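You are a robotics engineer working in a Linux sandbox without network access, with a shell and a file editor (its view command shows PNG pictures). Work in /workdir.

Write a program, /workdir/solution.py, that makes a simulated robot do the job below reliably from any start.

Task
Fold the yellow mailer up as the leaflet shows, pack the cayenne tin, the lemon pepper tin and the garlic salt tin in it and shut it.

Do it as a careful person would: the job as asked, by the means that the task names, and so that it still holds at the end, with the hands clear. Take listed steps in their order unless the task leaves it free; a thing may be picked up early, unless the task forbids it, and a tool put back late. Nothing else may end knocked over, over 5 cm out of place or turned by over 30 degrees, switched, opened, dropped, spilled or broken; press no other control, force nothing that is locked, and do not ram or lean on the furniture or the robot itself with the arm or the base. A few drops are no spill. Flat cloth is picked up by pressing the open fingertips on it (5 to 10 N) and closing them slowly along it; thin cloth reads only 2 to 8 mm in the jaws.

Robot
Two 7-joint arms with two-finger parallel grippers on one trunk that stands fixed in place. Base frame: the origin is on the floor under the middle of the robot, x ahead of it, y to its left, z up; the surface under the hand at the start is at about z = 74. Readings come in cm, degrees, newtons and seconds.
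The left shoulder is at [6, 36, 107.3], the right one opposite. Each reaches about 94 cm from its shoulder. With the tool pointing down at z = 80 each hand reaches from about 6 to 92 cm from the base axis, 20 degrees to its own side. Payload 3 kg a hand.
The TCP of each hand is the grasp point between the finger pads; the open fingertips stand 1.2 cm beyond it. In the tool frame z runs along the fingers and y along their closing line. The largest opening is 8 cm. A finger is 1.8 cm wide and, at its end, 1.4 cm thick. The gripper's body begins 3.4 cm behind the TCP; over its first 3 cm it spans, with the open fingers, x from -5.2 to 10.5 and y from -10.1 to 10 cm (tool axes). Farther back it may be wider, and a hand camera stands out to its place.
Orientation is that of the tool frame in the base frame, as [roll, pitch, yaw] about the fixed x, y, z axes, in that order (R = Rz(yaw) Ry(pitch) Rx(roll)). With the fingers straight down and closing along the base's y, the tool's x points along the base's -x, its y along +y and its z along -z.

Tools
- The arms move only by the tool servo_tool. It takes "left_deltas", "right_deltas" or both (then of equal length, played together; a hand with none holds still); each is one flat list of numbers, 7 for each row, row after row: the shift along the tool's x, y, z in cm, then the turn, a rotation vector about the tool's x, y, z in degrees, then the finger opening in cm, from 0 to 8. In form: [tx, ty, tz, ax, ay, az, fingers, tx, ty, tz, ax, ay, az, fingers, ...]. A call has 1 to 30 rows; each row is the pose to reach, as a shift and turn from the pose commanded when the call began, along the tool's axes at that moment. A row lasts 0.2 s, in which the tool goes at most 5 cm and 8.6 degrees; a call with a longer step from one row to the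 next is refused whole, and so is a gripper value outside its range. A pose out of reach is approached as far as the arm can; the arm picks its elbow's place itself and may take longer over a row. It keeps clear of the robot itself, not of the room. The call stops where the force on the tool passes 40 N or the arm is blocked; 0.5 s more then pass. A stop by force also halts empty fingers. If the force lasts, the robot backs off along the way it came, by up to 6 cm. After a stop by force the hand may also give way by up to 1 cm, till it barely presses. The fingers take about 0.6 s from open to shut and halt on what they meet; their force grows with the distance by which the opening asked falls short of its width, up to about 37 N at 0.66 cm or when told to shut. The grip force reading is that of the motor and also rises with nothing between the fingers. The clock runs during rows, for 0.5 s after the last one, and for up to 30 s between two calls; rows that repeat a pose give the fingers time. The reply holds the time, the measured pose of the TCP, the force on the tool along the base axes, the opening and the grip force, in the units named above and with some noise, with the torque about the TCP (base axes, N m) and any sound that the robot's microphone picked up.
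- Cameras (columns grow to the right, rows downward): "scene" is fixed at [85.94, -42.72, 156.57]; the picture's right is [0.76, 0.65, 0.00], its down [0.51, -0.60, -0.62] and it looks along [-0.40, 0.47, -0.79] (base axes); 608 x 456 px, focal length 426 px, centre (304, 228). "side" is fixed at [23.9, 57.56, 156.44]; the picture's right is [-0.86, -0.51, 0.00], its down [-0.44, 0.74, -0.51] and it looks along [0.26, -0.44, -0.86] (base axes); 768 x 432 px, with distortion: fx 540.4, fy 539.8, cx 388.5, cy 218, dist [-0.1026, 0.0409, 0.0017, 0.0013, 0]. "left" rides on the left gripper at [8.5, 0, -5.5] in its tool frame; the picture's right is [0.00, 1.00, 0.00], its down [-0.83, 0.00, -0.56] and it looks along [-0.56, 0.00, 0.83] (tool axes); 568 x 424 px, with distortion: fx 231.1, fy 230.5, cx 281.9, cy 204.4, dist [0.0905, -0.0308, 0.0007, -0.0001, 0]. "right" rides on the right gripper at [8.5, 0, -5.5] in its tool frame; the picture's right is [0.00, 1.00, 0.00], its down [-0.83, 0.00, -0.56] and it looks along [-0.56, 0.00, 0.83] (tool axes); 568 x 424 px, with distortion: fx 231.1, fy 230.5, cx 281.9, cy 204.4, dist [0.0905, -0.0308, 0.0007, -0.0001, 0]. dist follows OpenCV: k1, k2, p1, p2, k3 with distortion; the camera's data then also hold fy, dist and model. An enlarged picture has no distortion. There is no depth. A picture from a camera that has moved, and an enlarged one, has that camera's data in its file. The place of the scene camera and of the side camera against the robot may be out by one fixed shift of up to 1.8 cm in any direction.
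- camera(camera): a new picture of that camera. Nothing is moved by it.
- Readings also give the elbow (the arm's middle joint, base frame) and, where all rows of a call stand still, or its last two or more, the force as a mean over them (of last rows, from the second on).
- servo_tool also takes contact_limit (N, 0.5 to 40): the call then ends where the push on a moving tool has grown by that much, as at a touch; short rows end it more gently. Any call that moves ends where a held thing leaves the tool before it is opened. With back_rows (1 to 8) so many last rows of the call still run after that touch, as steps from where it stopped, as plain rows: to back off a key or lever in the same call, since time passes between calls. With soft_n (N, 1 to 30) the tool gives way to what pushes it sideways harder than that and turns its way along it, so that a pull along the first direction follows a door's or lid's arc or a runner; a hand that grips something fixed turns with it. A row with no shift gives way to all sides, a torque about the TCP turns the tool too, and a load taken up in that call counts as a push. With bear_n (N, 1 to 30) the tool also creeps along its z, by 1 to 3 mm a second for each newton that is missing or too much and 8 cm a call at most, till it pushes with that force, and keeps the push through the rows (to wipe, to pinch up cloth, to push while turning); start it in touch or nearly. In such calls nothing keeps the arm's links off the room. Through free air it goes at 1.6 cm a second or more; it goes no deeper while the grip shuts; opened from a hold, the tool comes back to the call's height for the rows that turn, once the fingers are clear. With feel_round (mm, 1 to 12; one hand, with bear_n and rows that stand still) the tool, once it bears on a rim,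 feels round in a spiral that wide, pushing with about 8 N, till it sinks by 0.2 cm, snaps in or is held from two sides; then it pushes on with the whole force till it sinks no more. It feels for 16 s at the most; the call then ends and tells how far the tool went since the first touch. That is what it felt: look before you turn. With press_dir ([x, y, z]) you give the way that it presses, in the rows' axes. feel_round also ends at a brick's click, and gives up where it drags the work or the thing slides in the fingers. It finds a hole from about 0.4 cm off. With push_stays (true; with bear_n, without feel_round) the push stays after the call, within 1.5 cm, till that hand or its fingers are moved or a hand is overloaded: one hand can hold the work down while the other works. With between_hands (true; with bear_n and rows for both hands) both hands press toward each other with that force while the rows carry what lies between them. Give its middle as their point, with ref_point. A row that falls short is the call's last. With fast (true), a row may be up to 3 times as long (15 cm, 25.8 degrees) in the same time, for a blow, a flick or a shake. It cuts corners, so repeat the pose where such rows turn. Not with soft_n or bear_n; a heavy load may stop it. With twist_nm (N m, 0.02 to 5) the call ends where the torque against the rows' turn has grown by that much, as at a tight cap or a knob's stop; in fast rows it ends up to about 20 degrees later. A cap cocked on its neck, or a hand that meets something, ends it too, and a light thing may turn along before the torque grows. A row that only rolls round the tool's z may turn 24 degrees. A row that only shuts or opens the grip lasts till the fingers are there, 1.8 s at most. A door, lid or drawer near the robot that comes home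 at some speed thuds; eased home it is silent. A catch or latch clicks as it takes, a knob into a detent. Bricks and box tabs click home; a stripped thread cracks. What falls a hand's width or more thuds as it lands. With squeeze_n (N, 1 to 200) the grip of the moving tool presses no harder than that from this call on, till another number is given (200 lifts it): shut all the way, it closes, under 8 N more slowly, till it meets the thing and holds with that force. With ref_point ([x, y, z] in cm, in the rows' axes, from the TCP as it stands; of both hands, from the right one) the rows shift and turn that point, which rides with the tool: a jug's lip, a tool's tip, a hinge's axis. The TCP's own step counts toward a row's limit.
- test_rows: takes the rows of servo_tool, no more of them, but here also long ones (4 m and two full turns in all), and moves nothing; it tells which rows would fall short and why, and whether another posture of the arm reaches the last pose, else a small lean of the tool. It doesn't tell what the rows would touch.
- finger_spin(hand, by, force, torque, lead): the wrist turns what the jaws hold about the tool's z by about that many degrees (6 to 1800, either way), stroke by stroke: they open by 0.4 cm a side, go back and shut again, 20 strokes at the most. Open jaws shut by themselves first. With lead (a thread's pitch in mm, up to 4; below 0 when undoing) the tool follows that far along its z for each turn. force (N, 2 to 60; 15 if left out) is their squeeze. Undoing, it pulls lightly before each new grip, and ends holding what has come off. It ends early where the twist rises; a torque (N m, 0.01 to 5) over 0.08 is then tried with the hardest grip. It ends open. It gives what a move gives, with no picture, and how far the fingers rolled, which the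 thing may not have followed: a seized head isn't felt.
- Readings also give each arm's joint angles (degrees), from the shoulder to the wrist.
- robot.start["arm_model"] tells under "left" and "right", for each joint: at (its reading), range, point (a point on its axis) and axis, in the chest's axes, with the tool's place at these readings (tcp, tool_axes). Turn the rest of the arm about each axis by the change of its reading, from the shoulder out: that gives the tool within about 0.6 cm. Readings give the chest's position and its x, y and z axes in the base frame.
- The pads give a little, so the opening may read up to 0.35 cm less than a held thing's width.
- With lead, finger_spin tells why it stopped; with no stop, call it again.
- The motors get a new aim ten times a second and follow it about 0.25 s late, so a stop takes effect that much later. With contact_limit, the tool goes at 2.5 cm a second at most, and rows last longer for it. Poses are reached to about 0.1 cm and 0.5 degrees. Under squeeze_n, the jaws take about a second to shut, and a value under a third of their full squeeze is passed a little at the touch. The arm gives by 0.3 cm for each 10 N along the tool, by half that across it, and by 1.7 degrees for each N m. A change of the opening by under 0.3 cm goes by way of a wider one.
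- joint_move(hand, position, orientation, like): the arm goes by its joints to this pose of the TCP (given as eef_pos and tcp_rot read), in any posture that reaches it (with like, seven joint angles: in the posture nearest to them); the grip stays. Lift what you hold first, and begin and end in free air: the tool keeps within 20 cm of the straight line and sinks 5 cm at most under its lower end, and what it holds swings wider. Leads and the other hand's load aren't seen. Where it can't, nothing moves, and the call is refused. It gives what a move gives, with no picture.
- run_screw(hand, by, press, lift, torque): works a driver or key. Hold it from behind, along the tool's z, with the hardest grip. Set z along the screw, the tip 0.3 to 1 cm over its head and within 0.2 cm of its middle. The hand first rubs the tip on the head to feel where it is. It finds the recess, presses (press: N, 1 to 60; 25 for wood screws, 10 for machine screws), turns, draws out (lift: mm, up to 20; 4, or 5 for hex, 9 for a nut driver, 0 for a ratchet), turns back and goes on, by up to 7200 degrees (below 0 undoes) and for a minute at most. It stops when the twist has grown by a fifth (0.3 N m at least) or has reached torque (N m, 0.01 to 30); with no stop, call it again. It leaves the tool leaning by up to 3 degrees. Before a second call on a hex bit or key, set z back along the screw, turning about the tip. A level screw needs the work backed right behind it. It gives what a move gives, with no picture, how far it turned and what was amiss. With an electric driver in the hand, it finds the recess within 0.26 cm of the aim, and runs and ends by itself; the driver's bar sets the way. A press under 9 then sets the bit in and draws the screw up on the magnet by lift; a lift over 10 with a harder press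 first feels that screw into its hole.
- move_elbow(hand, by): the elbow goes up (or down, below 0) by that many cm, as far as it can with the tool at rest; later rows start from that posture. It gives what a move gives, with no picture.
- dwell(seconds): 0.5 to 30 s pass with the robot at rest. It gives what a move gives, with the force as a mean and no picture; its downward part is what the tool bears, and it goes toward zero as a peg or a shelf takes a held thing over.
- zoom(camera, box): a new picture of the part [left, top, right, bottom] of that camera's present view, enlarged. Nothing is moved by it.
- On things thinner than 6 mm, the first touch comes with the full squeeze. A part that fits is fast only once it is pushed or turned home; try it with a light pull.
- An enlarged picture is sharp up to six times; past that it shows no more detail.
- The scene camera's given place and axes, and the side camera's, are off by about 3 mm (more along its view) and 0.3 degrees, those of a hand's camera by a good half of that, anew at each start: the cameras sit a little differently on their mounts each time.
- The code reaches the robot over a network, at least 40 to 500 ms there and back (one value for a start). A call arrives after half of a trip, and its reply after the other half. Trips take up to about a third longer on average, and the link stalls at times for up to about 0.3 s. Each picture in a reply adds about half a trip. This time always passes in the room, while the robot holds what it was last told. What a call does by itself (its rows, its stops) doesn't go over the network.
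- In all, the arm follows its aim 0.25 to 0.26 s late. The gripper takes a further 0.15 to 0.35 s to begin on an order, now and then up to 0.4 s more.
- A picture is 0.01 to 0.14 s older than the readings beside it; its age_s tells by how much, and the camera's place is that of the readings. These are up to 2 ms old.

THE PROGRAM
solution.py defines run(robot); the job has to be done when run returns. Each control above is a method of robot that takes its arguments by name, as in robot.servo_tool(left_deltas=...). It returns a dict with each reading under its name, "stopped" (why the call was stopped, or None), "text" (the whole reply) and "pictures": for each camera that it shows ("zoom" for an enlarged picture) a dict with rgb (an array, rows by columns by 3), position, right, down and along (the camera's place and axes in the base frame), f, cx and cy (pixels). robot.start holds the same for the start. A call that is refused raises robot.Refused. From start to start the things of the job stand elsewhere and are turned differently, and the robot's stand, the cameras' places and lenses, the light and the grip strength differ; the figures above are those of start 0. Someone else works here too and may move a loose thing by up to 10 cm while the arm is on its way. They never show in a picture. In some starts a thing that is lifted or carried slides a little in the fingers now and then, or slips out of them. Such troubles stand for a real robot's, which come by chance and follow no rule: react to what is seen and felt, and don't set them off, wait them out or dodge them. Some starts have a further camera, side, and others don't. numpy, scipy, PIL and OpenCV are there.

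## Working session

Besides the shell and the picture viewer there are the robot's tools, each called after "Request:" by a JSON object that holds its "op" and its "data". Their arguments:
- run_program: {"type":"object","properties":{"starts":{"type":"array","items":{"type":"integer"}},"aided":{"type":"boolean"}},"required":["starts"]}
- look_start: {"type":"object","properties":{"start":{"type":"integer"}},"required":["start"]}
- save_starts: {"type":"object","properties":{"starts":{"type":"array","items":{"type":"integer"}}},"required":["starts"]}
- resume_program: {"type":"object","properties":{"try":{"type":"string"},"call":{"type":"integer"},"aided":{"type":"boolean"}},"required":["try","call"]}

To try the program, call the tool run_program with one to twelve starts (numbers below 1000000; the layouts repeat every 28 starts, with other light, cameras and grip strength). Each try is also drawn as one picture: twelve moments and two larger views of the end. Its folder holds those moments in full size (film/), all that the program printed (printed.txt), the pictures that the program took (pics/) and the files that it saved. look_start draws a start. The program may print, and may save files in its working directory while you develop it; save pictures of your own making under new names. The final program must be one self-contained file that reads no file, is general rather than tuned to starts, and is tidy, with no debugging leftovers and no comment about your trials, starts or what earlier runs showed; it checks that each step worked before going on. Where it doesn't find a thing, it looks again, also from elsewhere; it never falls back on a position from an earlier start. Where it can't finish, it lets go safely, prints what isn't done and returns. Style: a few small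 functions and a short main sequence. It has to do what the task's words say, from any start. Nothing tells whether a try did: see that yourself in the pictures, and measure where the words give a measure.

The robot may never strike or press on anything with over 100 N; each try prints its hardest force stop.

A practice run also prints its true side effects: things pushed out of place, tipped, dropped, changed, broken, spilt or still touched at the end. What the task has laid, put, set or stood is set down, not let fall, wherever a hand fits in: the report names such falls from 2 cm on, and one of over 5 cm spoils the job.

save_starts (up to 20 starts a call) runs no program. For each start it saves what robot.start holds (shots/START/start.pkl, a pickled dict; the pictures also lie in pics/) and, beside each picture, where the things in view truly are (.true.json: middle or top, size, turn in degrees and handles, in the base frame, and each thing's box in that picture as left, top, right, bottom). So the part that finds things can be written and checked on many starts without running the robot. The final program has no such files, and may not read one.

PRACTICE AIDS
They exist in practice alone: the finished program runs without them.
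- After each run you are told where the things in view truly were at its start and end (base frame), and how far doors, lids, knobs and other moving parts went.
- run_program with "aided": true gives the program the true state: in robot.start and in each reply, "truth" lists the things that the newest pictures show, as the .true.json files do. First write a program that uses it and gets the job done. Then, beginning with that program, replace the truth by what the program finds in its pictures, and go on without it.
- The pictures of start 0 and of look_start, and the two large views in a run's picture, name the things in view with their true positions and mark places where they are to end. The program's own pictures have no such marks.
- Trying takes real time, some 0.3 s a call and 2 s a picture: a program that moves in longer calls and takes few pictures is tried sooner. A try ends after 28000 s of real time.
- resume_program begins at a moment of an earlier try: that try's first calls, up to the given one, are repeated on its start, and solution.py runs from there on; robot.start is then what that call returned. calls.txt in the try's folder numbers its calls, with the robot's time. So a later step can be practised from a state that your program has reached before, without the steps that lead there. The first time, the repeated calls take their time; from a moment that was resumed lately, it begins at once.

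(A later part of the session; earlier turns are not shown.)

View /workdir/m.png

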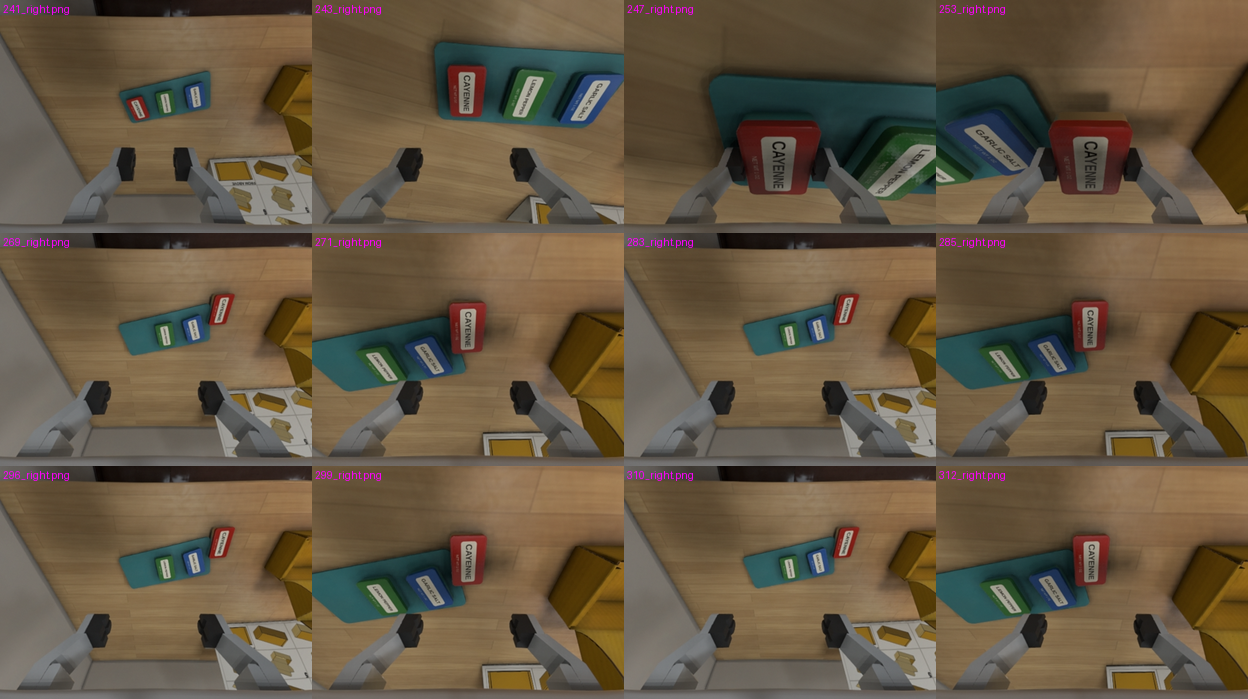

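View /workdir/runs/110_start174/film.png

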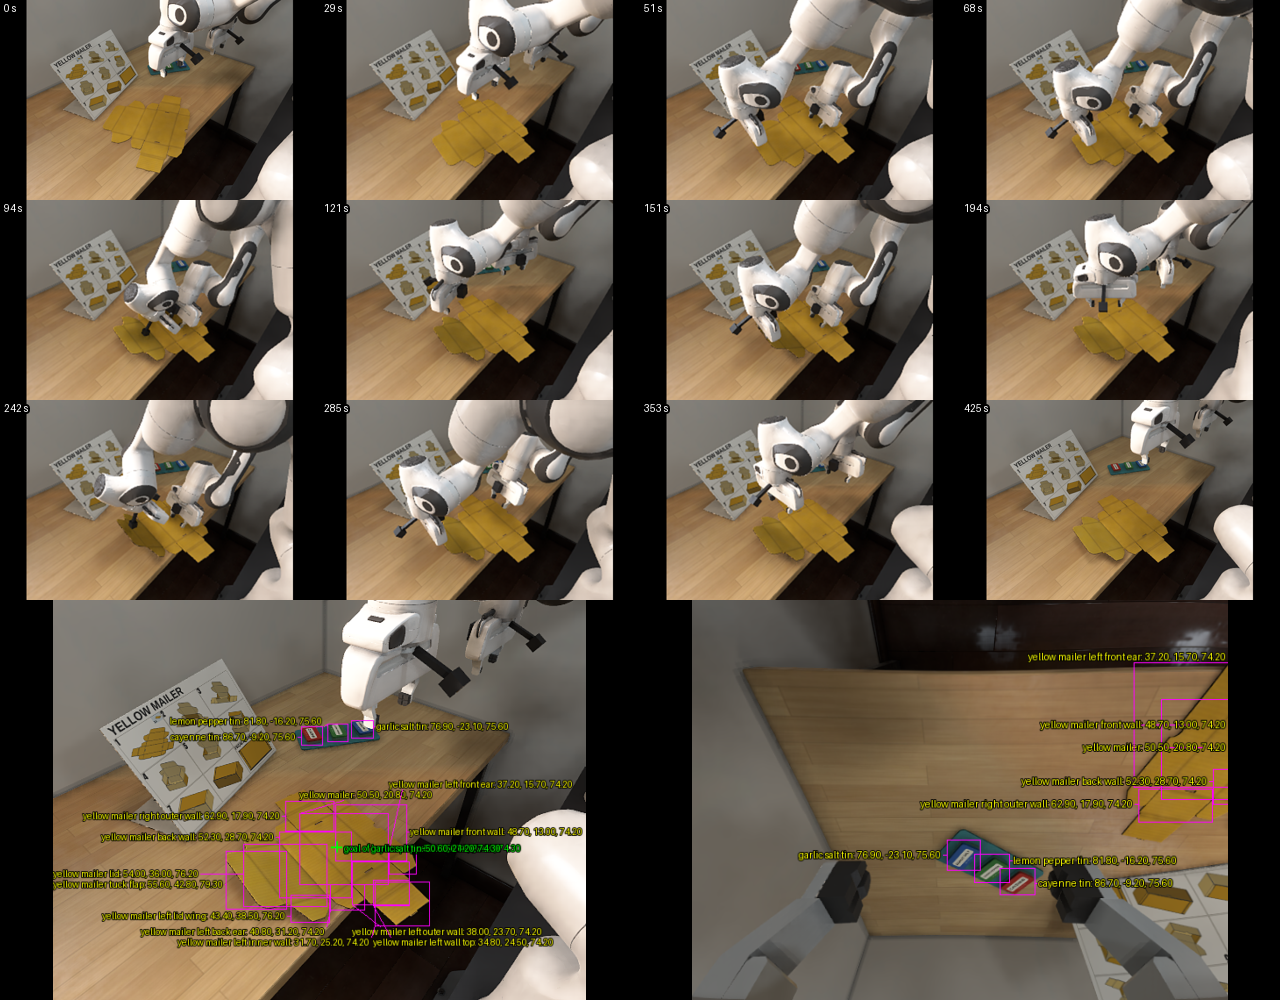

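```bash
cd /workdir && wc -l src/*.py && cat mk.sh && cat src/1_base.py src/2_arm.py
```

```text
  101 src/1_base.py
  227 src/2_arm.py
  167 src/3_see.py
  131 src/4_flat.py
  381 src/5_fold.py
  260 src/6_pack.py
   32 src/7_main.py
 1299 total
#!/bin/bash
# mk.sh [dev] : src/*.py (+ dev tail + stdin) -> solution.py
cd /workdir; cat src/[0-9]*.py > solution.py
[ "$1" = dev ] && cat dev.py - >> solution.py
python3 -m py_compile solution.py
"""Fold the yellow mailer, pack the three tins in it and shut it.

Lengths are in cm and angles in degrees. Most places are given in the mailer's own frame: the
origin is on the table under the middle of its floor, u runs to its right, v towards its lid.
"""
import re
from contextlib import suppress

import cv2
import numpy as np
from scipy.optimize import least_squares
from scipy.spatial.transform import Rotation

X, Y, Z = np.eye(3)
LEFT, RIGHT = -1, 1
NAME = {LEFT: 'left', RIGHT: 'right'}
SHOULDER = {LEFT: np.array([6, 36, 107.3]), RIGHT: np.array([6, -36, 107.3])}
TABLE = 74.0
TIP = 1.2
ROOM = (0, 0, 0)
DOWN = np.diag([1.0, -1.0, -1.0])
BACK_CREASE = np.array([0, 5.15, 0.14])


class Failed(Exception):
    """A step did not work."""


# ---------------------------------------------------------------- geometry

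def vec(*parts):
    return np.array(parts, float)


def cos(angle):
    return np.cos(np.radians(angle))


def sin(angle):
    return np.sin(np.radians(angle))


def wrap(angle):
    return (angle + 180) % 360 - 180


def heading(direction):
    return np.degrees(np.arctan2(direction[1], direction[0]))


def ray(outward, elevation):
    """The level direction `outward`, raised by `elevation`."""
    return cos(elevation) * outward + sin(elevation) * Z


def turned(axis, angle):
    return Rotation.from_rotvec(np.radians(angle) * axis).as_matrix()


def tilted(axes, toward, angle):
    return turned(vec(-sin(toward), cos(toward), 0), angle) @ axes


def hand(camera, lean=0):
    """Tool axes with the fingers down and the camera at that heading, leaning to the camera."""
    return tilted(turned(Z, camera) @ DOWN, camera, lean)


def twist_and_swing(axes):
    """Split tool axes into the camera's heading and the lean as a rotation vector."""
    axis = np.cross(-Z, axes[:, 2])
    size = np.linalg.norm(axis)
    swing = axis * np.arctan2(size, -axes[2, 2]) / max(size, 1e-9)
    return heading(Rotation.from_rotvec(-swing).apply(axes[:, 0])), swing


def placed(pose, points):
    """Points of a thing that stands on the table at pose (x, y, yaw), in the base frame."""
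    return np.asarray(points, float) @ turned(Z, pose[2]).T + [pose[0], pose[1], TABLE]


def seen_from(pose, points):
    return (np.asarray(points, float) - [pose[0], pose[1], TABLE]) @ turned(Z, pose[2])


def grid(xs, ys, height):
    x, y = np.meshgrid(np.arange(*xs, 0.5), np.arange(*ys, 0.5))
    return np.stack([x, y, 0 * x + height], -1)


def apart(pose, other):
    """About how far the mailer's walls move from one pose to the other."""
    return np.hypot(*(pose - other)[:2]) + abs(wrap(pose[2] - other[2])) / 5


def corner(axes, normal):
    """From the shut fingertips' corner that meets a face with this normal to their middle."""
    return sum(np.clip(4 * axes[:, i] @ normal, -1, 1) * half * axes[:, i]
               for i, half in ((0, 0.9), (1, 1.4)))


# ---------------------------------------------------------------- arms

def to(tip=None, axes=None, opening=None):
    """A waypoint for the middle of the fingertips; what is left out stays as it is."""
    return tip, axes, opening


class Arm:
    """One arm. `aim` is its commanded (fingertips, tool axes, opening) in the base frame."""

    def __init__(self, rig, side):
        self.rig, self.side, self.name = rig, side, NAME[side]
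        self.fix = np.zeros(6)
        self.push = None
        self.aim = (*self.measured(), float(np.clip(self.width, 0, 8)))
        self.doubt = 0.2

    def read(self, what):
        return np.array(self.rig.reply[f'{self.name}_{what}'], float)

    def measured(self):
        axes = Rotation.from_euler('xyz', self.read('tcp_rot'), degrees=True).as_matrix()
        return self.read('eef_pos') + TIP * axes[:, 2], axes

    @property
    def width(self):
        return float(self.read('grip_width'))

    @property
    def tip(self):
        return seen_from(self.rig.pose, self.measured()[0])

    @property
    def force(self):
        return self.read('force') @ turned(Z, self.rig.pose[2])

    @property
    def aimed(self):
        """The commanded fingertips and axes in the mailer's frame."""
        return seen_from(self.rig.pose, self.aim[0]), turned(Z, -self.rig.pose[2]) @ self.aim[1]

    def resync(self, doubt, loaded=False):
        """Take the aim from the readings; under a load the arm has given way from it."""
        tip, axes = self.measured()
        give = axes @ (self.read('force') @ axes * [0.015, 0.015, 0.03])
        self.aim, self.doubt = (tip - loaded * give, axes, self.aim[2]), doubt

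    def settle(self, scatter):
        """In free air, blend the readings into the aim, as far as their scatter and its doubt allow."""
        tip, axes = self.measured()
        if np.linalg.norm(self.read('force')) < 1.5 and tip[2] > TABLE + 0.8:
            share = self.doubt / (self.doubt + scatter)
            self.doubt *= 1 - share
            error = Rotation.from_matrix(axes @ self.aim[1].T).as_rotvec()
            self.aim = (self.aim[0] + share * (tip - self.aim[0]),
                        Rotation.from_rotvec(share * error).as_matrix() @ self.aim[1], self.aim[2])

    def in_room(self, path, frame):
        goals = [self.aim]
        for tip, axes, opening in path:
            goals.append((goals[-1][0] if tip is None else placed(frame, tip),
                          goals[-1][1] if axes is None else turned(Z, frame[2]) @ axes,
                          goals[-1][2] if opening is None else opening))
        return goals[1:]

    def twist_by(self, start, end, tip):
        """The turn from one camera heading to another that keeps the wrist off its stops."""
        change = wrap(end - start)
        if abs(change) < 50:
            return change
        now, axes = self.measured()
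        ahead = (wrap(start - twist_and_swing(axes)[0])
                 - heading(tip - SHOULDER[self.side]) + heading(now - SHOULDER[self.side]))
        wrist = self.read('joint angles')[6]
        return min((change, change - 360, change + 360),
                   key=lambda turn: abs(wrist - self.side * (ahead + turn) + 45))

    def leg(self, start, goal, step, turn):
        """How many rows it takes from `start` to `goal`, and the aim at each share of the way."""
        (twist, swing), (end_twist, end_swing) = twist_and_swing(start[1]), twist_and_swing(goal[1])
        shift, change, lean = goal[0] - start[0], self.twist_by(twist, end_twist, goal[0]), end_swing - swing
        rows = max(np.linalg.norm(shift) / step, (np.degrees(np.linalg.norm(lean)) + abs(change)) / turn)
        return rows, lambda share: (
            start[0] + share * shift,
            Rotation.from_rotvec(swing + share * lean).as_matrix() @ hand(twist + share * change), goal[2])

    def deltas(self, rows):
        tip, axes, _ = self.aim
        return [float(number) for row_tip, row_axes, opening in rows for number in (
            *(row_tip - TIP * row_axes[:, 2] - tip + TIP * axes[:, 2]) @ axes,
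            *Rotation.from_matrix(axes.T @ row_axes).as_rotvec(degrees=True), opening)]

    def go(self, *path, **options):
        return self.rig.move({self: path}, **options)

    def shift(self, by, **options):
        return self.go(to(self.aimed[0] + by), **options)

    def back_out(self, distance, **options):
        self.shift(-distance * self.aimed[1][:, 2], step=2, **options)

    def grip(self, opening, **options):
        self.go(to(opening=opening), hold=4, **options)
        return self.width

    def press(self, newtons):
        """Press straight down, and keep on pressing while the other hand works."""
        for _ in range(4):
            if self.go(to(), hold=7, bear_n=newtons, push_stays=True, press_dir=(-self.aim[1][2]).tolist()):
                self.push = newtons
                return
        raise Failed(f'the {self.name} hand could not hold the mailer down')

    def mind_elbow(self):
        """Draw the elbow up and in if it has swung out to the side, where a wall may be."""
        tip, axes = self.measured()
        wrist, elbow = tip - 22 * axes[:, 2] - SHOULDER[self.side], self.read('elbow') - SHOULDER[self.side]
        outward = self.side * sin(heading(wrist) - heading(elbow)) * np.hypot(*elbow[:2])
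        if outward > 4 and self.side * elbow[1] < 10:
            self.rig.reply = self.rig.robot.move_elbow(hand=self.name, by=15)

    def stand_square(self, tip):
        """Go by the joints to this place over the table, fingers down, with the arm untwisted."""
        place = placed(ROOM, tip) + TIP * Z
        toward = float(heading(place - SHOULDER[self.side]))
        for _ in range(2):
            try:
                self.rig.reply = self.rig.robot.joint_move(
                    hand=self.name, position=place.tolist(), orientation=[180, 0, 180],
                    like=[toward, -15, 0, 145, 0, 55, toward])
                return self.resync(2)
            except self.rig.robot.Refused:
                self.go(to(tip, hand(180)), frame=ROOM)
                self.rig.reply = self.rig.robot.move_elbow(hand=self.name, by=15)

    def view(self, colour='yellow'):
        """A new picture from this hand, with its own fingers blanked out."""
        tip, axes = self.measured()
        finger = np.array([(x, self.width / 2 + y, z) for x in (-1.2, 1.1)
                           for y, z in ((-0.1, 0.1), (1.6, 0.1), (0, -5.5), (3.5, -5.5))])
        picture = self.rig.robot.camera(camera=self.name)['pictures'][self.name]
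        return View(picture, self.fix, colour, [tip + finger * [1, side, 1] @ axes.T for side in NAME])


class Rig:
    """Both arms, the last readings, and the mailer's pose (x, y, yaw) as last seen."""

    def __init__(self, robot):
        self.robot, self.reply, self.pose = robot, robot.start, vec(*ROOM)
        self.clicks = 0
        self.arms = {side: Arm(self, side) for side in NAME}
        self.left, self.right = self.arms.values()

    def dwell(self, seconds):
        self.reply = self.robot.dwell(seconds=seconds)

    def move(self, paths, step=4.0, turn=8.0, hold=0, frame=None, carrying=False, **options):
        """Play the arms' paths together, at most `step` cm and `turn` degrees to a row.

        Returns False if a touch or jolt ended a move by feel, or if a carried thing was lost.
        A slow move that snags on the card is tried once more.
        """
        frame = self.pose if frame is None else frame
        goals = {arm: arm.in_room(list(path) + [to()] * hold, frame) for arm, path in paths.items()}
        for arm in paths:
            arm.push = None
        for tries in range(5):
            rows = rows_through(goals, step, turn)
            stop, played = self.play(rows, step, options)
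            if not stop:
                return True
            lost, overloaded = 'held thing left' in stop, 'passed its limit' in stop
            holders = [arm for arm in self.arms.values() if arm.push and overloaded]
            jolted = any(f'({arm.name} hand)' in self.reply['text'] for arm in holders)
            for arm in holders:
                arm.press(arm.push)
            feeling = 'bear_n' in options or 'contact_limit' in options
            if 'as much as was asked' in stop or lost and carrying or feeling and (lost or overloaded):
                return False
            snagged = overloaded and step <= 1.5 and not tries
            if not (lost or jolted or snagged):
                break
            goals = {arm: rows[arm][played:] for arm in rows}
        raise Failed(f'a move was stopped: {stop}')

    def play(self, rows, step, options):
        """Send the rows; the right arm's long ones go a few at a time, with an eye on its elbow.

        Returns why they were stopped, if they were, and how many were played.
        """
        wary = self.right in rows and step >= 4 and 'bear_n' not in options
        count, size = len(next(iter(rows.values()))), 6 if wary else 30
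        for first in range(0, count, size):
            if wary:
                self.right.mind_elbow()
            batch = {arm: rows[arm][first:first + size] for arm in rows}
            self.reply = self.robot.servo_tool(
                **{f'{arm.name}_deltas': arm.deltas(batch[arm]) for arm in batch}, **options)
            text = self.reply['text']
            self.clicks += 'click' in text
            for arm in batch:
                arm.aim = batch[arm][-1]
            short = max(map(float, re.findall(r'short by ([\d.]+) cm', text)), default=0)
            if self.reply['stopped'] or short > 0.8:
                for arm in self.arms.values():
                    arm.resync(0.5)
                row = re.search(r'stopped in row (\d+)', text)
                return self.reply['stopped'] or 'out of reach', first + max(int(row[1]) - 2 if row else 0, 0)
            for arm in batch:
                if 'bear_n' in options or 'short by' in text:
                    arm.resync(5, loaded='push_stays' not in options)
                else:
                    arm.settle(1 + step)
        return None, count


def rows_through(goals, step, turn):
    """Rows for each arm that lead through its goals, with the arms in step."""
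    rows = {arm: [arm.aim] for arm in goals}
    for together in zip(*goals.values()):
        legs = {arm: arm.leg(rows[arm][-1], goal, step, turn) for arm, goal in zip(goals, together)}
        count = max(1, *(int(np.ceil(needed - 1e-6)) for needed, _ in legs.values()))
        for arm, (_, aim_at) in legs.items():
            rows[arm] += [aim_at((i + 1) / count) for i in range(count)]
    return {arm: rows[arm][1:] for arm in rows}
```

```bash
cd /workdir && cat src/5_fold.py src/7_main.py
```

```text
# ---------------------------------------------------------------- holding the mailer

def wall_grip(side, rock=0, lean=90, wall=None):
    """The grip on the front wall, with the mailer rocked back on its back crease by `rock`."""
    crease = BACK_CREASE + 10.3 * ray(-Y, rock) + 6.5 * side * X
    return to(crease + 3.7 * ray(-Y, lean if wall is None else wall),
              tilted(hand(90 - 90 * side, 24), -90, 90 - lean))


def hem_grip(side):
    return to(vec(9.48 * side, -2, 3.8), hand(-90, 25))


def perch(arm):
    """Wait beside the mailer, with a view of its front and of this side."""
    arm.go(to((15 * arm.side, -8, 17), hand(-90 + 55 * arm.side), 8))


def pinch(arm, grip, opening, approach=7):
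    """Come in along the fingers and shut them; tell whether there is card between them."""
    tip, axes, _ = grip
    arm.go(to(tip - approach * axes[:, 2], axes, opening))
    return arm.go(to(tip), step=2) and 0.12 < arm.grip(0) < 1.4


def let_go(arm):
    arm.go(to(arm.aimed[0] + 0.05 * Z, opening=3), hold=3)
    arm.back_out(7)


def take_hold(arm, grip, model):
    """Take the mailer in this grip and press it to the table; the other hand lets go of it."""
    other = arm.rig.arms[-arm.side]
    for _ in range(3):
        if pinch(arm, grip, 3.5):
            if other.push:
                let_go(other)
                perch(other)
            arm.press(8)
            return
        let_go(arm)
        perch(arm)
        look(arm, model)
    raise Failed('the mailer could not be taken hold of')


def carry(holder, goal):
    """Slide the held mailer over the table to the pose `goal`."""
    rig = holder.rig
    tip, axes = holder.aimed
    change = vec(*(goal - rig.pose)[:2], wrap(goal[2] - rig.pose[2]))
    poses = [rig.pose + share * change for share in np.linspace(0, 1, 3 + int(abs(change[2]) / 6))]
    holder.go(*[to(placed(pose, tip) + (0.1 - TABLE) * Z, turned(Z, pose[2]) @ axes) for pose in poses],
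              frame=ROOM, step=2)
    rig.pose = goal
    holder.press(8)


def bring(holder, goal, grip, model):
    """Carry the mailer to `goal` and see that it is there, still held as it should be."""
    other = holder.rig.arms[-holder.side]
    for _ in range(4):
        carry(holder, goal)
        perch(other)
        look(other, model)
        if holder.width < 0.12 or np.linalg.norm(holder.tip - grip[0]) > 1.2:
            let_go(holder)
            look(other, model)
            take_hold(holder, grip, model)
        if apart(holder.rig.pose, goal) < 2:
            return
    raise Failed('the mailer would not come along')


# ---------------------------------------------------------------- back and front walls

def poke(crease, outward, angle, radius, lean):
    """The fingertips against the outside of a panel that stands at this angle."""
    normal, axes = ray(outward, angle - 90), hand(heading(outward), lean)
    return to(crease + radius * ray(outward, angle) + 0.14 * normal + corner(axes, normal), axes)


def prop(crease, outward, angle, radius, lean, depth):
    """The fingers' side under a panel's free edge, with their tips `depth` past that edge."""
    axes = hand(heading(outward), lean)
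    edge = crease + radius * ray(outward, angle) + 0.14 * ray(outward, angle - 90)
    return to(edge + 0.9 * axes[:, 0] + depth * axes[:, 2], axes)


def pin_blank(rig):
    """Press the blank's floor down with the right hand; tell whether it lay where it was seen."""
    rig.move({rig.left: [to((0, 27.8, 12), hand(90), 4)], rig.right: [to((-1, -2, 12), hand(-93, 24), 6)]})
    if look(rig.left, BLANK) > 1:
        return False
    rig.right.go(to((-1, -2, 1.3)))
    rig.right.press(13)
    return look(rig.left, BLANK) < 1


def curl_lid(arm):
    """Lift the tuck flap's edge by friction, so that it keeps a gap for a finger."""
    def rim(angle):
        radius = 21.15 - 0.015 * angle - 0.0016 * max(angle - 16, 0) ** 2
        return radius * ray(Y, angle) + 0.14 * ray(Y, angle - 90)

    arm.go(to((0, 27.8, 0.8)))
    arm.go(to((0, 27.5, 0.03)), step=0.2)
    for _ in range(12):
        arm.shift(-0.07 * Y, hold=1)
        if arm.force[1] > 5:
            break
    start = arm.aimed[0] - rim(0)
    arm.go(*[to(start + rim(angle)) for angle in np.linspace(0, 31, 9)[1:]], hold=8)
    arm.go(to(arm.aimed[0] + 2.5 * Y), to((0, 28.5, 5), hand(90, 20)), to((0, 28.5, 0.6)),
           to((0, 27.1, 0.6)), step=2)


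def crease_back(arm):
    """Raise the lid from under its edge, then bend the back wall well past upright."""
    def under_lid(wall, lid, radius, lean):
        return poke(BACK_CREASE + 5.91 * ray(Y, wall), Y, wall + lid, radius, lean)

    arm.go(*[prop(BACK_CREASE, Y, angle, 21.35, lean, depth) for angle, lean, depth in (
        (7, 27, 1.4), (10, 35, 2), (15, 42, 2.3), (22, 48, 2.3), (30, 50, 2.3), (45, 50, 2.3))],
           *[under_lid(wall, 28, 12.5, 50) for wall in (35, 55, 80)], under_lid(72, 24, 8, 45),
           to((0, 12, 7)), to((0, 11, 4.2), hand(90, 42)), step=1.5)
    arm.go(*[poke(BACK_CREASE, Y, *place) for place in (
        (72, 5.2, 42), (90, 5.4, 44), (105, 5.3, 44), (122, 5.1, 42), (138, 4.7, 38), (149, 4.4, 35))], step=0.7)
    for _ in range(8):
        if heading((arm.tip - BACK_CREASE)[1:]) > 142.3 or np.linalg.norm(arm.force) > 22:
            break
        arm.shift(-0.2 * ray(Y, 70), hold=1)
    arm.rig.dwell(6)
    resisted = np.linalg.norm(arm.force) > 2.5
    arm.go(*[poke(BACK_CREASE, Y, angle, 4.6, lean) for angle, lean in (
        (140, 35), (130, 38), (110, 43), (90, 43), (70, 42))],
           to((0, 20, 6)), to((0, 24, 24), hand(90, 10), 0), step=2)
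    return resisted


def fold_back_wall(rig, site):
    for _ in range(5):
        bring_lid_left(rig, site)
        done = calibrate(rig) and pin_blank(rig)
        if done:
            curl_lid(rig.left)
            done = crease_back(rig.left)
        rig.right.go(to(rig.right.tip + Z), to((-1, -14, 12), hand(-93, 15)), step=2)
        if done:
            return
        overlook(rig)
    raise Failed('the back wall would not fold')


def fold_front_wall(rig):
    """Rock the mailer back by its lid, take the raised front wall and bend it down on its crease."""
    left, right = rig.left, rig.right

    def lid(angle, radius, lean):
        return to(BACK_CREASE + radius * ray(Y, angle), tilted(hand(180), 90, lean))

    for _ in range(4):
        look(right, BACK_UP)
        tip, axes, _ = lid(62, 18.6, 40)
        left.go(to(tip - 7 * axes[:, 2], axes, 8))
        if look(right, BACK_UP) > 1:
            continue
        left.go(to(tip), to(opening=3.5), hold=2)
        left.go(lid(52, 18.6, 42), lid(40, 18.6, 44), lid(26, 18.8, 44), lid(12, 19.3, 42), step=1)
        held = pinch(right, wall_grip(RIGHT, 38, 58, wall=38), 8, approach=8)
        if not held:
            let_go(right)
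            right.go(to((-1, -14, 12), hand(-93, 15)))
        left.go(to(opening=8), to(left.aimed[0] + [0, 4, 4]), to((0, 30, 22), hand(180)))
        if held:
            right.go(*[wall_grip(RIGHT, rock, lean) for rock, lean in (
                (32, 58), (22, 62), (12, 68), (4, 75), (0, 82), (0, 90), (0, 98))], step=0.7, turn=3, hold=8)
            right.go(wall_grip(RIGHT), turn=2)
            return
    raise Failed('the front wall would not fold')


# ---------------------------------------------------------------- ears and side walls

def ear_point(side, end, angle, axes):
    """The fingertips on the outside of the ear at the front (-1) or back (1) end."""
    wall, radius, height = (90, 3.3, 3.2) if end < 0 else (
        84, np.interp(angle, [50, 110], [3.9, 2.9]), np.interp(angle, [30, 90], [3.0, 2.6]))
    up, inward = ray(end * Y, wall), ray(end * Y, wall + 90)
    normal = side * sin(angle) * X - cos(angle) * inward
    point = (vec(9.5 * side, 5.15 * end, 0.14) + radius * (side * cos(angle) * X + sin(angle) * inward)
             + 0.14 * normal + corner(axes, normal))
    return point + up * (height - point[2]) / up[2]


def fold_ears(arm):
    side = arm.side
    for end, most, lean, roll, gap in ((-1, 144, 20, 0, 0.9), (1, 150, 29, 8, 1.9 if side == LEFT else 1.6)):
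        axes = tilted(hand(-90 + 45 * side, lean), 90 - 45 * side, roll)
        start = ear_point(side, end, 0, axes) + end * gap * Y
        beside = start + 4 * side * X
        arm.go(to(beside + 8 * Z * (end < 0), axes, 0), to(beside), to(start))
        arm.go(*[to(ear_point(side, end, angle, axes)) for angle in np.linspace(0, most, 16)], step=1, hold=2)
        arm.go(*[to(ear_point(side, end, angle, axes)) for angle in range(most, 60, -20)],
               to((17 * side, 0, 3.2)), step=1)


def stand_back_wall(arm):
    """Press on the folded back ear's slanted corner, which draws the back wall upright."""
    def over(wall):
        return BACK_CREASE + vec(10.2 * arm.side, -0.9, 0) + 4.75 * ray(Y, wall) + 3.55 * ray(Y, wall + 90)

    arm.go(to((17 * arm.side, 1, 8)), to(over(68) + 1.2 * Z, hand(-90), 0))
    arm.go(*[to(over(wall)) for wall in (76, 82, 89)], step=0.3, hold=2)
    arm.shift(vec(0, -0.7, 2), step=1)


def raise_side(arm):
    """Tip the mailer so that a finger gets under this side wall, push it up, and see that it rose."""
    rig, outward = arm.rig, arm.side * X
    holder, crease = rig.arms[-arm.side], vec(9.82 * arm.side, -2, 0.14)
    tip, axes = holder.aimed

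    def tipped(angle):
        roll = turned(Y, -arm.side * angle)
        return to(roll @ (tip + 14.3 * outward) - 14.3 * outward + 0.2 * Z, roll @ axes)

    arm.go(to(vec(0, -2.5, 8) + 27 * outward, hand(heading(outward), 32), 0))
    rig.move({holder: [tipped(13)], arm: [to(vec(0, -2, 5.2) + 26 * outward)]}, turn=3)
    arm.shift(-5 * outward, step=1)
    rig.move({holder: [tipped(0)], arm: [prop(crease, outward, 36, 12.25, 35, 2)]}, turn=2)
    holder.press(9)
    arm.go(prop(crease, outward, 45, 12.2, 48, 2.2),
           *[poke(crease, outward, angle, 11, 45) for angle in (45, 55, 68)], step=1)
    return arm.view().at(placed(rig.pose, on_side(arm.side, grid((14.5, 17), (-4, 4), 0.3)))).mean() < 0.3


def roll_hem(arm):
    """Open the fingers astride the raised wall, and roll its inner half over the ears."""
    outward = arm.side * X

    def astride(point, normal, lean, opening, share=1):
        axes = tilted(hand(heading(outward) - 90 * share * arm.side), heading(outward), lean)
        across = ray(outward, -lean)
        offset = (opening / 2 + 0.7 + 0.7 * np.clip(4 * across @ normal, -1, 1)) * across
        return to(point + (offset if opening else corner(axes, normal)), axes, opening)

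    def on_inner(angle):
        normal = ray(outward, angle)
        return (vec(0, -1, 6.06) + 9.82 * outward + 0.68 * ray(outward, 90 + angle / 2)
                + 4.1 * ray(outward, 90 + angle) + 0.14 * normal), normal

    def pinched(angle):
        point, normal = on_inner(angle)
        lean = 0.28 * (180 - angle)
        return astride(point, normal, lean, (10 - point @ outward) / cos(lean))

    normal = ray(outward, -20)
    point = vec(0, -1, 0.14) + 9.82 * outward + 10.8 * ray(outward, 70) + 0.14 * normal
    arm.go(*[astride(point, normal, lean, 0, share) for share, lean in ((0.33, 40), (0.66, 35), (1, 30))])
    arm.go(*[astride(point, normal, 30, opening) for opening in (1.5, 3, 4.5, 6)], step=0.4)
    arm.go(*[astride(*on_inner(angle), lean, opening) for angle, lean, opening in (
        (-10, 30, 6), (0, 30, 6), (20, 30, 6), (40, 30, 6), (60, 30, 5.6), (75, 28, 5.6), (90, 25, 5.6))], step=1)
    arm.go(*[pinched(angle) for angle in (105, 120, 135, 148)], step=0.4)


def over_hem(arm, u, z, opening=None):
    return to((u * arm.side, -1, z), hand(-90), opening)


def sink_hem(arm):
    """Bear on the rolled wall with the palm, and work the fingers till it has sunk over the ears."""
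    arm.go(over_hem(arm, 8.45, 2.3, 3.1), step=0.3, hold=2)
    arm.go(to(), hold=10, bear_n=25)
    for _ in range(9):
        if arm.tip[2] < 1.62:
            break
        arm.go(*[to(opening=opening) for opening in 4 * (4.5, 4.5, 4.5, 3.1, 3.1, 3.1)], bear_n=25)
    arm.go(over_hem(arm, 8.5, 2.2, 3.1))
    arm.resync(1, loaded=True)


def latch_hem(arm):
    """Pinch the rolled wall and press its tab into the slot; start over if it jams or does not click."""
    clicks = arm.rig.clicks
    for _ in range(6):
        with suppress(Failed):
            sink_hem(arm)
            arm.go(over_hem(arm, 9.1, 2.25, 1.9), over_hem(arm, 9.5, 2.35, 0), step=0.2, hold=4, squeeze_n=200)
            arm.go(to(), hold=3, squeeze_n=10)
            arm.go(to(), hold=24, bear_n=25)
            arm.go(over_hem(arm, 9.5, 2.1))
        latched = arm.width < 1.2 and arm.rig.clicks > clicks
        arm.grip(2.5, squeeze_n=200)
        if latched:
            arm.go(over_hem(arm, 9.5, 9), step=1)
            return
    raise Failed(f'the {arm.name} inner wall did not latch')


def fold_side(arm, model):
    for _ in range(3):
        fold_ears(arm)
        if arm.side == LEFT:
            stand_back_wall(arm)
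        if raise_side(arm):
            roll_hem(arm)
            latch_hem(arm)
            return
        arm.back_out(6)
        perch(arm)
        look(arm, model)
    raise Failed(f'the {arm.name} side wall would not rise')


# ---------------------------------------------------------------- the lid's flaps

def on_lid(back, u, along, off):
    """A point `along` the open lid and `off` its inside, with the lid `back` from upright."""
    return BACK_CREASE + 5.91 * ray(Y, 84) + u * X + along * ray(Y, 90 - back) + off * ray(Y, 180 - back)


def fold_wing(arm, back, pushed):
    """Sweep the wing over onto the lid, press it there till the lid leans far back, and see that it stays up."""
    def at(u, along, off, back=back):
        return to(on_lid(back, u * arm.side, along, off), hand(-90 + 70 * arm.side, 40), 0)

    flat = [[on_lid(back, u * arm.side, along, 0) for u in (11, 12, 13) for along in (3.5, 4.5, 5.5)]]
    for _ in range(3):
        arm.go(at(19, 5, 2), at(17.5, 4.2, -2), at(14.2, 4.2, -2))
        arm.go(at(13.5, 4.2, 1), at(12.3, 4.3, 3.5), at(10, 4.5, 5), at(7.5, 4.5, 4.4), at(6, 4.5, 2.2),
               at(5.5, 4.5, 1.3), step=0.8)
        arm.go(at(5.5, 4.5, 1.3, pushed), step=0.4, hold=2)
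        arm.go(at(6, 4.5, 2.6, pushed - 6), at(7.5, 4.5, 4.4, 50), at(12, 5, 5, 45), at(17, 6, 5), step=1.2)
        arm.go(to((15 * arm.side, 6, 21), hand(-90 + 55 * arm.side)))
        if arm.view().at(placed(arm.rig.pose, flat)).mean() < 0.3:
            return
    raise Failed(f'the {arm.name} wing would not fold')


def fold_tuck(arm):
    def at(back, tuck):
        return to(on_lid(back, 4.5 * arm.side, 9.96 + 2.4 * cos(tuck), 2.4 * sin(tuck)),
                  tilted(hand(90 - 90 * arm.side), 90, back - tuck))

    arm.go(to((16 * arm.side, 8, 24)))
    for back in (42, 32, 52):
        if pinch(arm, to(at(back, 0)[0], at(back, 25)[1]), 7, approach=5):
            arm.go(at(50, 45), at(58, 70), at(62, 95), step=0.8, turn=5, hold=3)
            arm.go(at(54, 72), at(45, 55), turn=5)
            arm.grip(4)
            arm.back_out(6)
            return
        let_go(arm)
    raise Failed('the tuck flap could not be taken hold of')


def fetch_box(rig, goal):
    """Take the box by its right wall and bring it there."""
    take_hold(rig.right, hem_grip(RIGHT), BOX)
    bring(rig.right, goal, hem_grip(RIGHT), BOX)


def fold_mailer(rig, site):
    left, right = rig.left, rig.right
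    fold_back_wall(rig, site)
    fold_front_wall(rig)
    bring(right, site.lid_away(2), wall_grip(RIGHT), BOTH_UP)
    fold_side(left, BOTH_UP)
    left.go(to((-14, -5, 12)))
    take_hold(left, wall_grip(LEFT), ONE_HEM)
    bring(left, site.lid_away(7), wall_grip(LEFT), ONE_HEM)
    fold_side(right, ONE_HEM)
    fold_wing(right, 37, 60.5)
    perch(right)
    fetch_box(rig, site.lid_away(0))
    fold_wing(left, 42, 57.5)
    fold_tuck(left)
    let_go(right)


# ---------------------------------------------------------------- the job

TINS = (('cayenne', 'red', RIGHT), ('lemon pepper', 'green', LEFT), ('garlic salt', 'blue', 0))


def stand_clear(rig):
    """Set down a tin that is still held, open both hands and lift them straight up."""
    for arm in rig.arms.values():
        try:
            if arm.width > arm.aim[2] + 4:
                arm.go(to((*arm.tip[:2], 0.8)), step=0.5, contact_limit=5)
            arm.grip(min(arm.width + 2.5, 8), squeeze_n=200)
            arm.go(to((*arm.tip[:2], max(arm.tip[2], 25))), step=2)
        except (Failed, rig.robot.Refused) as error:
            print(f'The {arm.name} hand could not be drawn back: {error}.')


def run(robot):
    rig = Rig(robot)
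    undone = ['fold the mailer'] + [f'pack the {name} tin' for name, _, _ in TINS] + ['shut the lid']
    try:
        site = Site(rig)
        fold_mailer(rig, site)
        undone.pop(0)
        for count, tin in enumerate(TINS, 1):
            pack_tin(rig, site, count, *tin)
            undone.pop(0)
        shut_lid(rig, site)
        print('The mailer is folded, packed and shut.')
    except (Failed, robot.Refused) as error:
        print(f'Stopped: {error}. Not done: {", ".join(undone)}.')
        stand_clear(rig)
```

```bash
cd /workdir && cat src/6_pack.py
```

```text
# ---------------------------------------------------------------- packing

CARRY = 4.3


def tin_edges(height):
    return flat_edges((3.9, 2.45), (-3.9, 2.45), (-3.9, -2.45), (3.9, -2.45), (3.9, 2.45), height=height)


def spot_tin(rig, site, colour):
    """The rough pose of the tin of this colour, seen from high up; None if it is not seen."""
    points = grid((site.edge + 1, 96), (-50, site.side + 20), 2)
    rig.right.go(to((*rig.right.tip[:2], max(rig.right.tip[2], 18))))
    for place in ((44, -20, 28), (42, 2, 30), (58, -20, 28), (68, -18, 28), (66, -28, 28)):
        rig.right.stand_square(place)
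        view = rig.right.view(colour)
        share = cv2.blur(np.maximum(view.at(placed(ROOM, points)), 0), (13, 13))
        if share.max() > 0.2:
            x, y, _ = points.reshape(-1, 3)[share.argmax()]
            return search(view, tin_edges(2), vec(x, y, 0), 2.5, 90, 0.5)
    return None


def facing_robot(tin):
    """The same tin pose, with its x axis pointing where the right hand's camera has room."""
    return vec(*tin[:2], wrap(2 * (tin[2] + 150)) / 2 - 150)


def reaching(tin):
    """Tool axes over the tin, and by how much they must lean to the shoulder for the arm to reach it."""
    shoulder = seen_from(tin, SHOULDER[RIGHT])
    for lean in range(0, 31, 3):
        axes = tilted(hand(180 * (lean > 12 and shoulder[0] > 0)), heading(shoulder * [1, 0.15, 0]), lean)
        if np.linalg.norm(Z - 22 * axes[:, 2] - shoulder) < 78.5:
            break
    return axes, lean


def sight_tin(arm, tin, colour):
    """The tin's pose from close above, and the height of what it lies on; None if it is not there."""
    for _ in range(3):
        tin = facing_robot(tin)
        axes, _ = reaching(tin)
        arm.go(to(-12 * axes[:, 2], axes, 7), frame=tin)
        view = arm.view(colour)
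        floor = 0.8 * (view.for_colour('teal').at(placed(tin, grid((-5, 5.1), (-4, 4.1), 0.8))).max(0).mean() > 0.3)
        before, tin = tin, locate(view, tin_edges(floor + 1.6), tin, reach=8, turn=90, least=4)
        if tin is None:
            return None
        if np.hypot(*(tin - before)[:2]) < 1.5:
            break
    return facing_robot(tin), floor


def seat_of(arm, colour):
    """How the held tin sits in the fingers: a map of its lid's colour in the tool's frame."""
    tip, axes = arm.measured()
    return arm.view(colour).at(tip + grid((-5, 5.1), (-3, 3.1), -1.3) @ axes.T)


def pick_tin(arm, tin, colour):
    """Take the tin by its long sides and lift it a little. Returns its seat, or None if it is not held."""
    sighting = sight_tin(arm, tin, colour)
    if sighting is None:
        return None
    tin, floor = sighting
    axes, lean = reaching(tin)
    arm.go(to((0, 0, 5), axes), frame=tin)
    if not arm.go(to((0, 0, floor + 0.35 + lean / 70)), frame=tin, step=0.5, contact_limit=5):
        arm.shift(0.3 * Z)
    if not 4.4 < arm.grip(0) < 5.3:
        return None
    seat = seat_of(arm, colour)
    return seat if arm.go(to((0, 0, CARRY)), frame=tin, carrying=True) and arm.width > 4.4 else None


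def set_aside(arm, site):
    """Set the held tin down where the upright hand can take it, clear of the box."""
    if arm.go(to((25, -3, CARRY)), to((25, -3, 2.8)), frame=site.lid_away(0), carrying=True):
        arm.shift(-2.3 * Z, step=0.3, contact_limit=5)


def watch_box(rig):
    """Look at the open box from its left, out of the right hand's way."""
    rig.left.go(to((-24, -7, 19), hand(-150, 10), 8))
    return look(rig.left, BOX)


def keep_box_at(rig, goal):
    watch_box(rig)
    if apart(rig.pose, goal) > 3.5:
        fetch_box(rig, goal)
        let_go(rig.right)
        watch_box(rig)


def lower_tin(arm, tip, slot):
    """Lower the held tin, shifting it a little where it catches; tell whether it may be let go."""
    for nudge in (0, 0.3, -0.3, 0):
        arm.go(to(tip + [nudge - 0.3 * slot, 0, 2]), to(tip + nudge * X), step=0.5, contact_limit=6)
        if arm.tip[2] < tip[2] + 0.25:
            break
    return arm.tip[2] < tip[2] + 1.2 or arm.width < 4.4


def stow_tin(rig, site, slot, colour, seat):
    """Carry the held tin low to the box and set it down in its slot; or aside, if it slides or catches."""
    arm = rig.right
    if not arm.go(to((22, 0.4, CARRY), hand(-90)), carrying=True):
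        return False
    watch_box(rig)
    if np.abs(seat_of(arm, colour) - seat).mean() < 0.3:
        axes, tip = tilted(hand(-90), 90 + 90 * slot, 19 * abs(slot)), vec(5.2 * slot, 0.4, 1.95 if slot else 2.15)
        outside, above = to((17, 0.4, 9.5), hand(-90)), to((4.2 * slot, 0.4, 9.5), axes)
        if not arm.go(to((20, 0.4, CARRY)), outside, above, to(tip + [-0.3 * slot, 0, 4]), step=3.5, carrying=True):
            return False
        if lower_tin(arm, tip, slot):
            arm.grip(5.4)
            arm.go(to(arm.aimed[0] + [-0.6 * slot, 0, 1.5]), above, step=1.5)
            return True
        if not arm.go(above, outside, step=3.5, carrying=True):
            return False
    set_aside(arm, site)
    return False


def in_box(rig, colour, count):
    """Look down into the box: does it show this tin's colour, or else `count` tins, whichever way up?"""
    rig.right.go(to((2, 1, 14), hand(-90, -8), 7))
    view, floor = rig.right.view(), placed(rig.pose, grid((-8.5, 8.6), (-4.5, 4.6), 1.9))
    coloured, covered = (view.for_colour(colour).at(floor) > 0.3).sum() / 4, (view.at(floor) < -0.3).sum() / 4
    return coloured > 3 or covered > 38 * (count - 0.6)


def make_room(rig):
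    """Open the fingers between the two packed tins: room for the third, yet short of where the wings go."""
    arm = rig.right
    watch_box(rig)
    arm.go(to((0, 0.4, 9), hand(-90), 0), hold=2)
    if watch_box(rig) < 1:
        arm.go(to((0, 0.4, 1.55)), step=0.4, contact_limit=6)
        arm.go(*[to(opening=opening) for opening in np.linspace(0.9, 2.7, 5)], hold=3)
    arm.go(to((*arm.aimed[0][:2], 14)))


def pack_tin(rig, site, count, name, colour, slot):
    arm = rig.right
    if not slot:
        make_room(rig)
    for _ in range(14):
        keep_box_at(rig, site.lid_away(0))
        tin = spot_tin(rig, site, colour)
        if tin is None:
            if in_box(rig, colour, count):
                return
            raise Failed(f'the {name} tin is not to be seen')
        u, v, _ = np.abs(seen_from(rig.pose, placed(tin, (0, 0, 0))))
        inside = u < 9 and v < 5
        too_close = u < 20.5 and v < 15 and not inside
        if too_close:
            keep_box_at(rig, site.lid_away(10))
        seat = None if inside else pick_tin(arm, tin, colour)
        if seat is not None:
            if too_close or arm.aim[1][2, 2] > -cos(2):
                set_aside(arm, site)
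            else:
                inside = stow_tin(rig, site, slot, colour, seat)
        if inside and in_box(rig, colour, count):
            return
        arm.grip(7)
        arm.go(to((*arm.tip[:2], max(arm.tip[2], 14))))
    raise Failed(f'the {name} tin could not be packed')


# ---------------------------------------------------------------- shutting

def lid_point(angle, along):
    """A point on the lid's outside, with the lid `angle` up from shut."""
    return BACK_CREASE + 5.91 * ray(Y, 89) + along * ray(-Y, angle) + 0.14 * ray(-Y, angle + 90)


def hold_down(rig):
    """Lay both fingertips, nearly level, on the right wall's rim, out of the lid's way, and press."""
    arm, axes = rig.right, hand(180, -82)
    rim = vec(9.5, -0.3, 6.2) + 0.9 * axes[:, 0]
    arm.go(to((18, -0.3, 18), hand(-90), 6.5), to((17, -0.3, 15), tilted(hand(-135), 0, 41)))
    for _ in range(4):
        arm.go(to(rim + [5, 0, 4], axes))
        watch_box(rig)
        arm.go(to(rim + 2 * Z))
        if watch_box(rig) < 0.6:
            arm.go(to(rim + 0.4 * Z))
            arm.press(22)
            if watch_box(rig) < 0.8:
                return
    raise Failed('the box could not be held down')


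def swing_lid(arm):
    """Push the lid forward from behind, then turn the hand so that it can open along the lid."""
    def behind(angle, axes, along, u=-3, gap=0):
        normal = ray(-Y, angle + 90)
        return to(lid_point(angle, along) + gap * normal + corner(axes, normal) + u * X, axes, 0)

    axes = hand(-90, -14)
    start = behind(128, axes, 9.6, gap=1.5)[0] + Y
    arm.go(to((-20, 0, 27)), to((-8, 8, 27), axes, 0), to(start + 10 * Z), to(start))
    arm.go(*[behind(angle, axes, 9) for angle in (120, 105, 90, 70, 55, 42)], step=0.8)
    arm.go(*[behind(42, tilted(hand(camera), 90, lean), along, u) for camera, lean, along, u in (
        (-90, 30, 8.2, -3), (-90, 42, 7.4, -3), (-135, 42, 7, -1.5), (-180, 42, 7, 1))], step=0.8, turn=7)


def tuck_in(arm):
    """With one finger on the lid, bend the tuck flap under with the other and press the lid home."""
    def on_top(angle, along, lean, opening):
        across = ray(Y, lean)
        back = opening / 2 + 0.7 - 0.7 * np.clip((angle + lean) / 10, -1, 1)
        return to(lid_point(angle, along) - back * across + X, tilted(hand(180), -90, lean), opening)

    def astride(angle, bend, down, along):
        flap = (lid_point(angle, 9.96) - 0.14 * ray(-Y, angle + 90) + down * ray(-Y, angle - bend)
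                + 0.14 * ray(-Y, angle - bend + 90))
        span = lid_point(angle, along) - flap
        return on_top(angle, along, heading(span[1:]), np.linalg.norm(span))

    arm.go(*[on_top(42, 6.5, -44, opening) for opening in (1.5, 3, 4.5, 6, 6.6)], step=0.5)
    for place in ((42, 45, 3.8, 6.5), (42, 60, 3.7, 6.4), (42, 75, 3.6, 6.2), (41, 90, 3.4, 5.9),
                  (40, 102, 3.3, 5.6), (37, 110, 3.2, 5.2), (31, 110, 3.1, 4.6), (26, 108, 2.7, 4.5),
                  (21, 104, 2.1, 4.5), (16, 99, 1.6, 4.5)):
        arm.go(astride(*place), step=0.3, turn=4)
    for angle, along in ((14, 4.7), (6, 5), (0, 5), (-4, 5)):
        arm.go(on_top(angle, along, 0, 6.9), step=0.3)
    arm.shift(4 * Z, step=0.5)


def is_shut(rig):
    rig.left.go(to((-12, 0, 20)))
    rig.right.shift(vec(3, 0, 5), step=1)
    rig.right.go(to((18, -2, 16), tilted(hand(-135), 0, 41)), to((24, -4, 20), hand(-90)))
    rig.dwell(3)
    watch_box(rig)
    far_corner = [[lid_point(angle, along) + u * X for along in (8.5, 9, 9.5) for u in (7.8, 8.3)]
                  for angle in range(9, 130, 4)]
    return rig.left.view().at(placed(rig.pose, far_corner)).mean(1).max() < 0.3


def shut_lid(rig, site):
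    keep_box_at(rig, site.lid_away(0))
    for _ in range(4):
        hold_down(rig)
        try:
            swing_lid(rig.left)
            tuck_in(rig.left)
        except Failed:
            rig.left.back_out(6)
        if is_shut(rig):
            return
    raise Failed('the lid would not stay shut')
```

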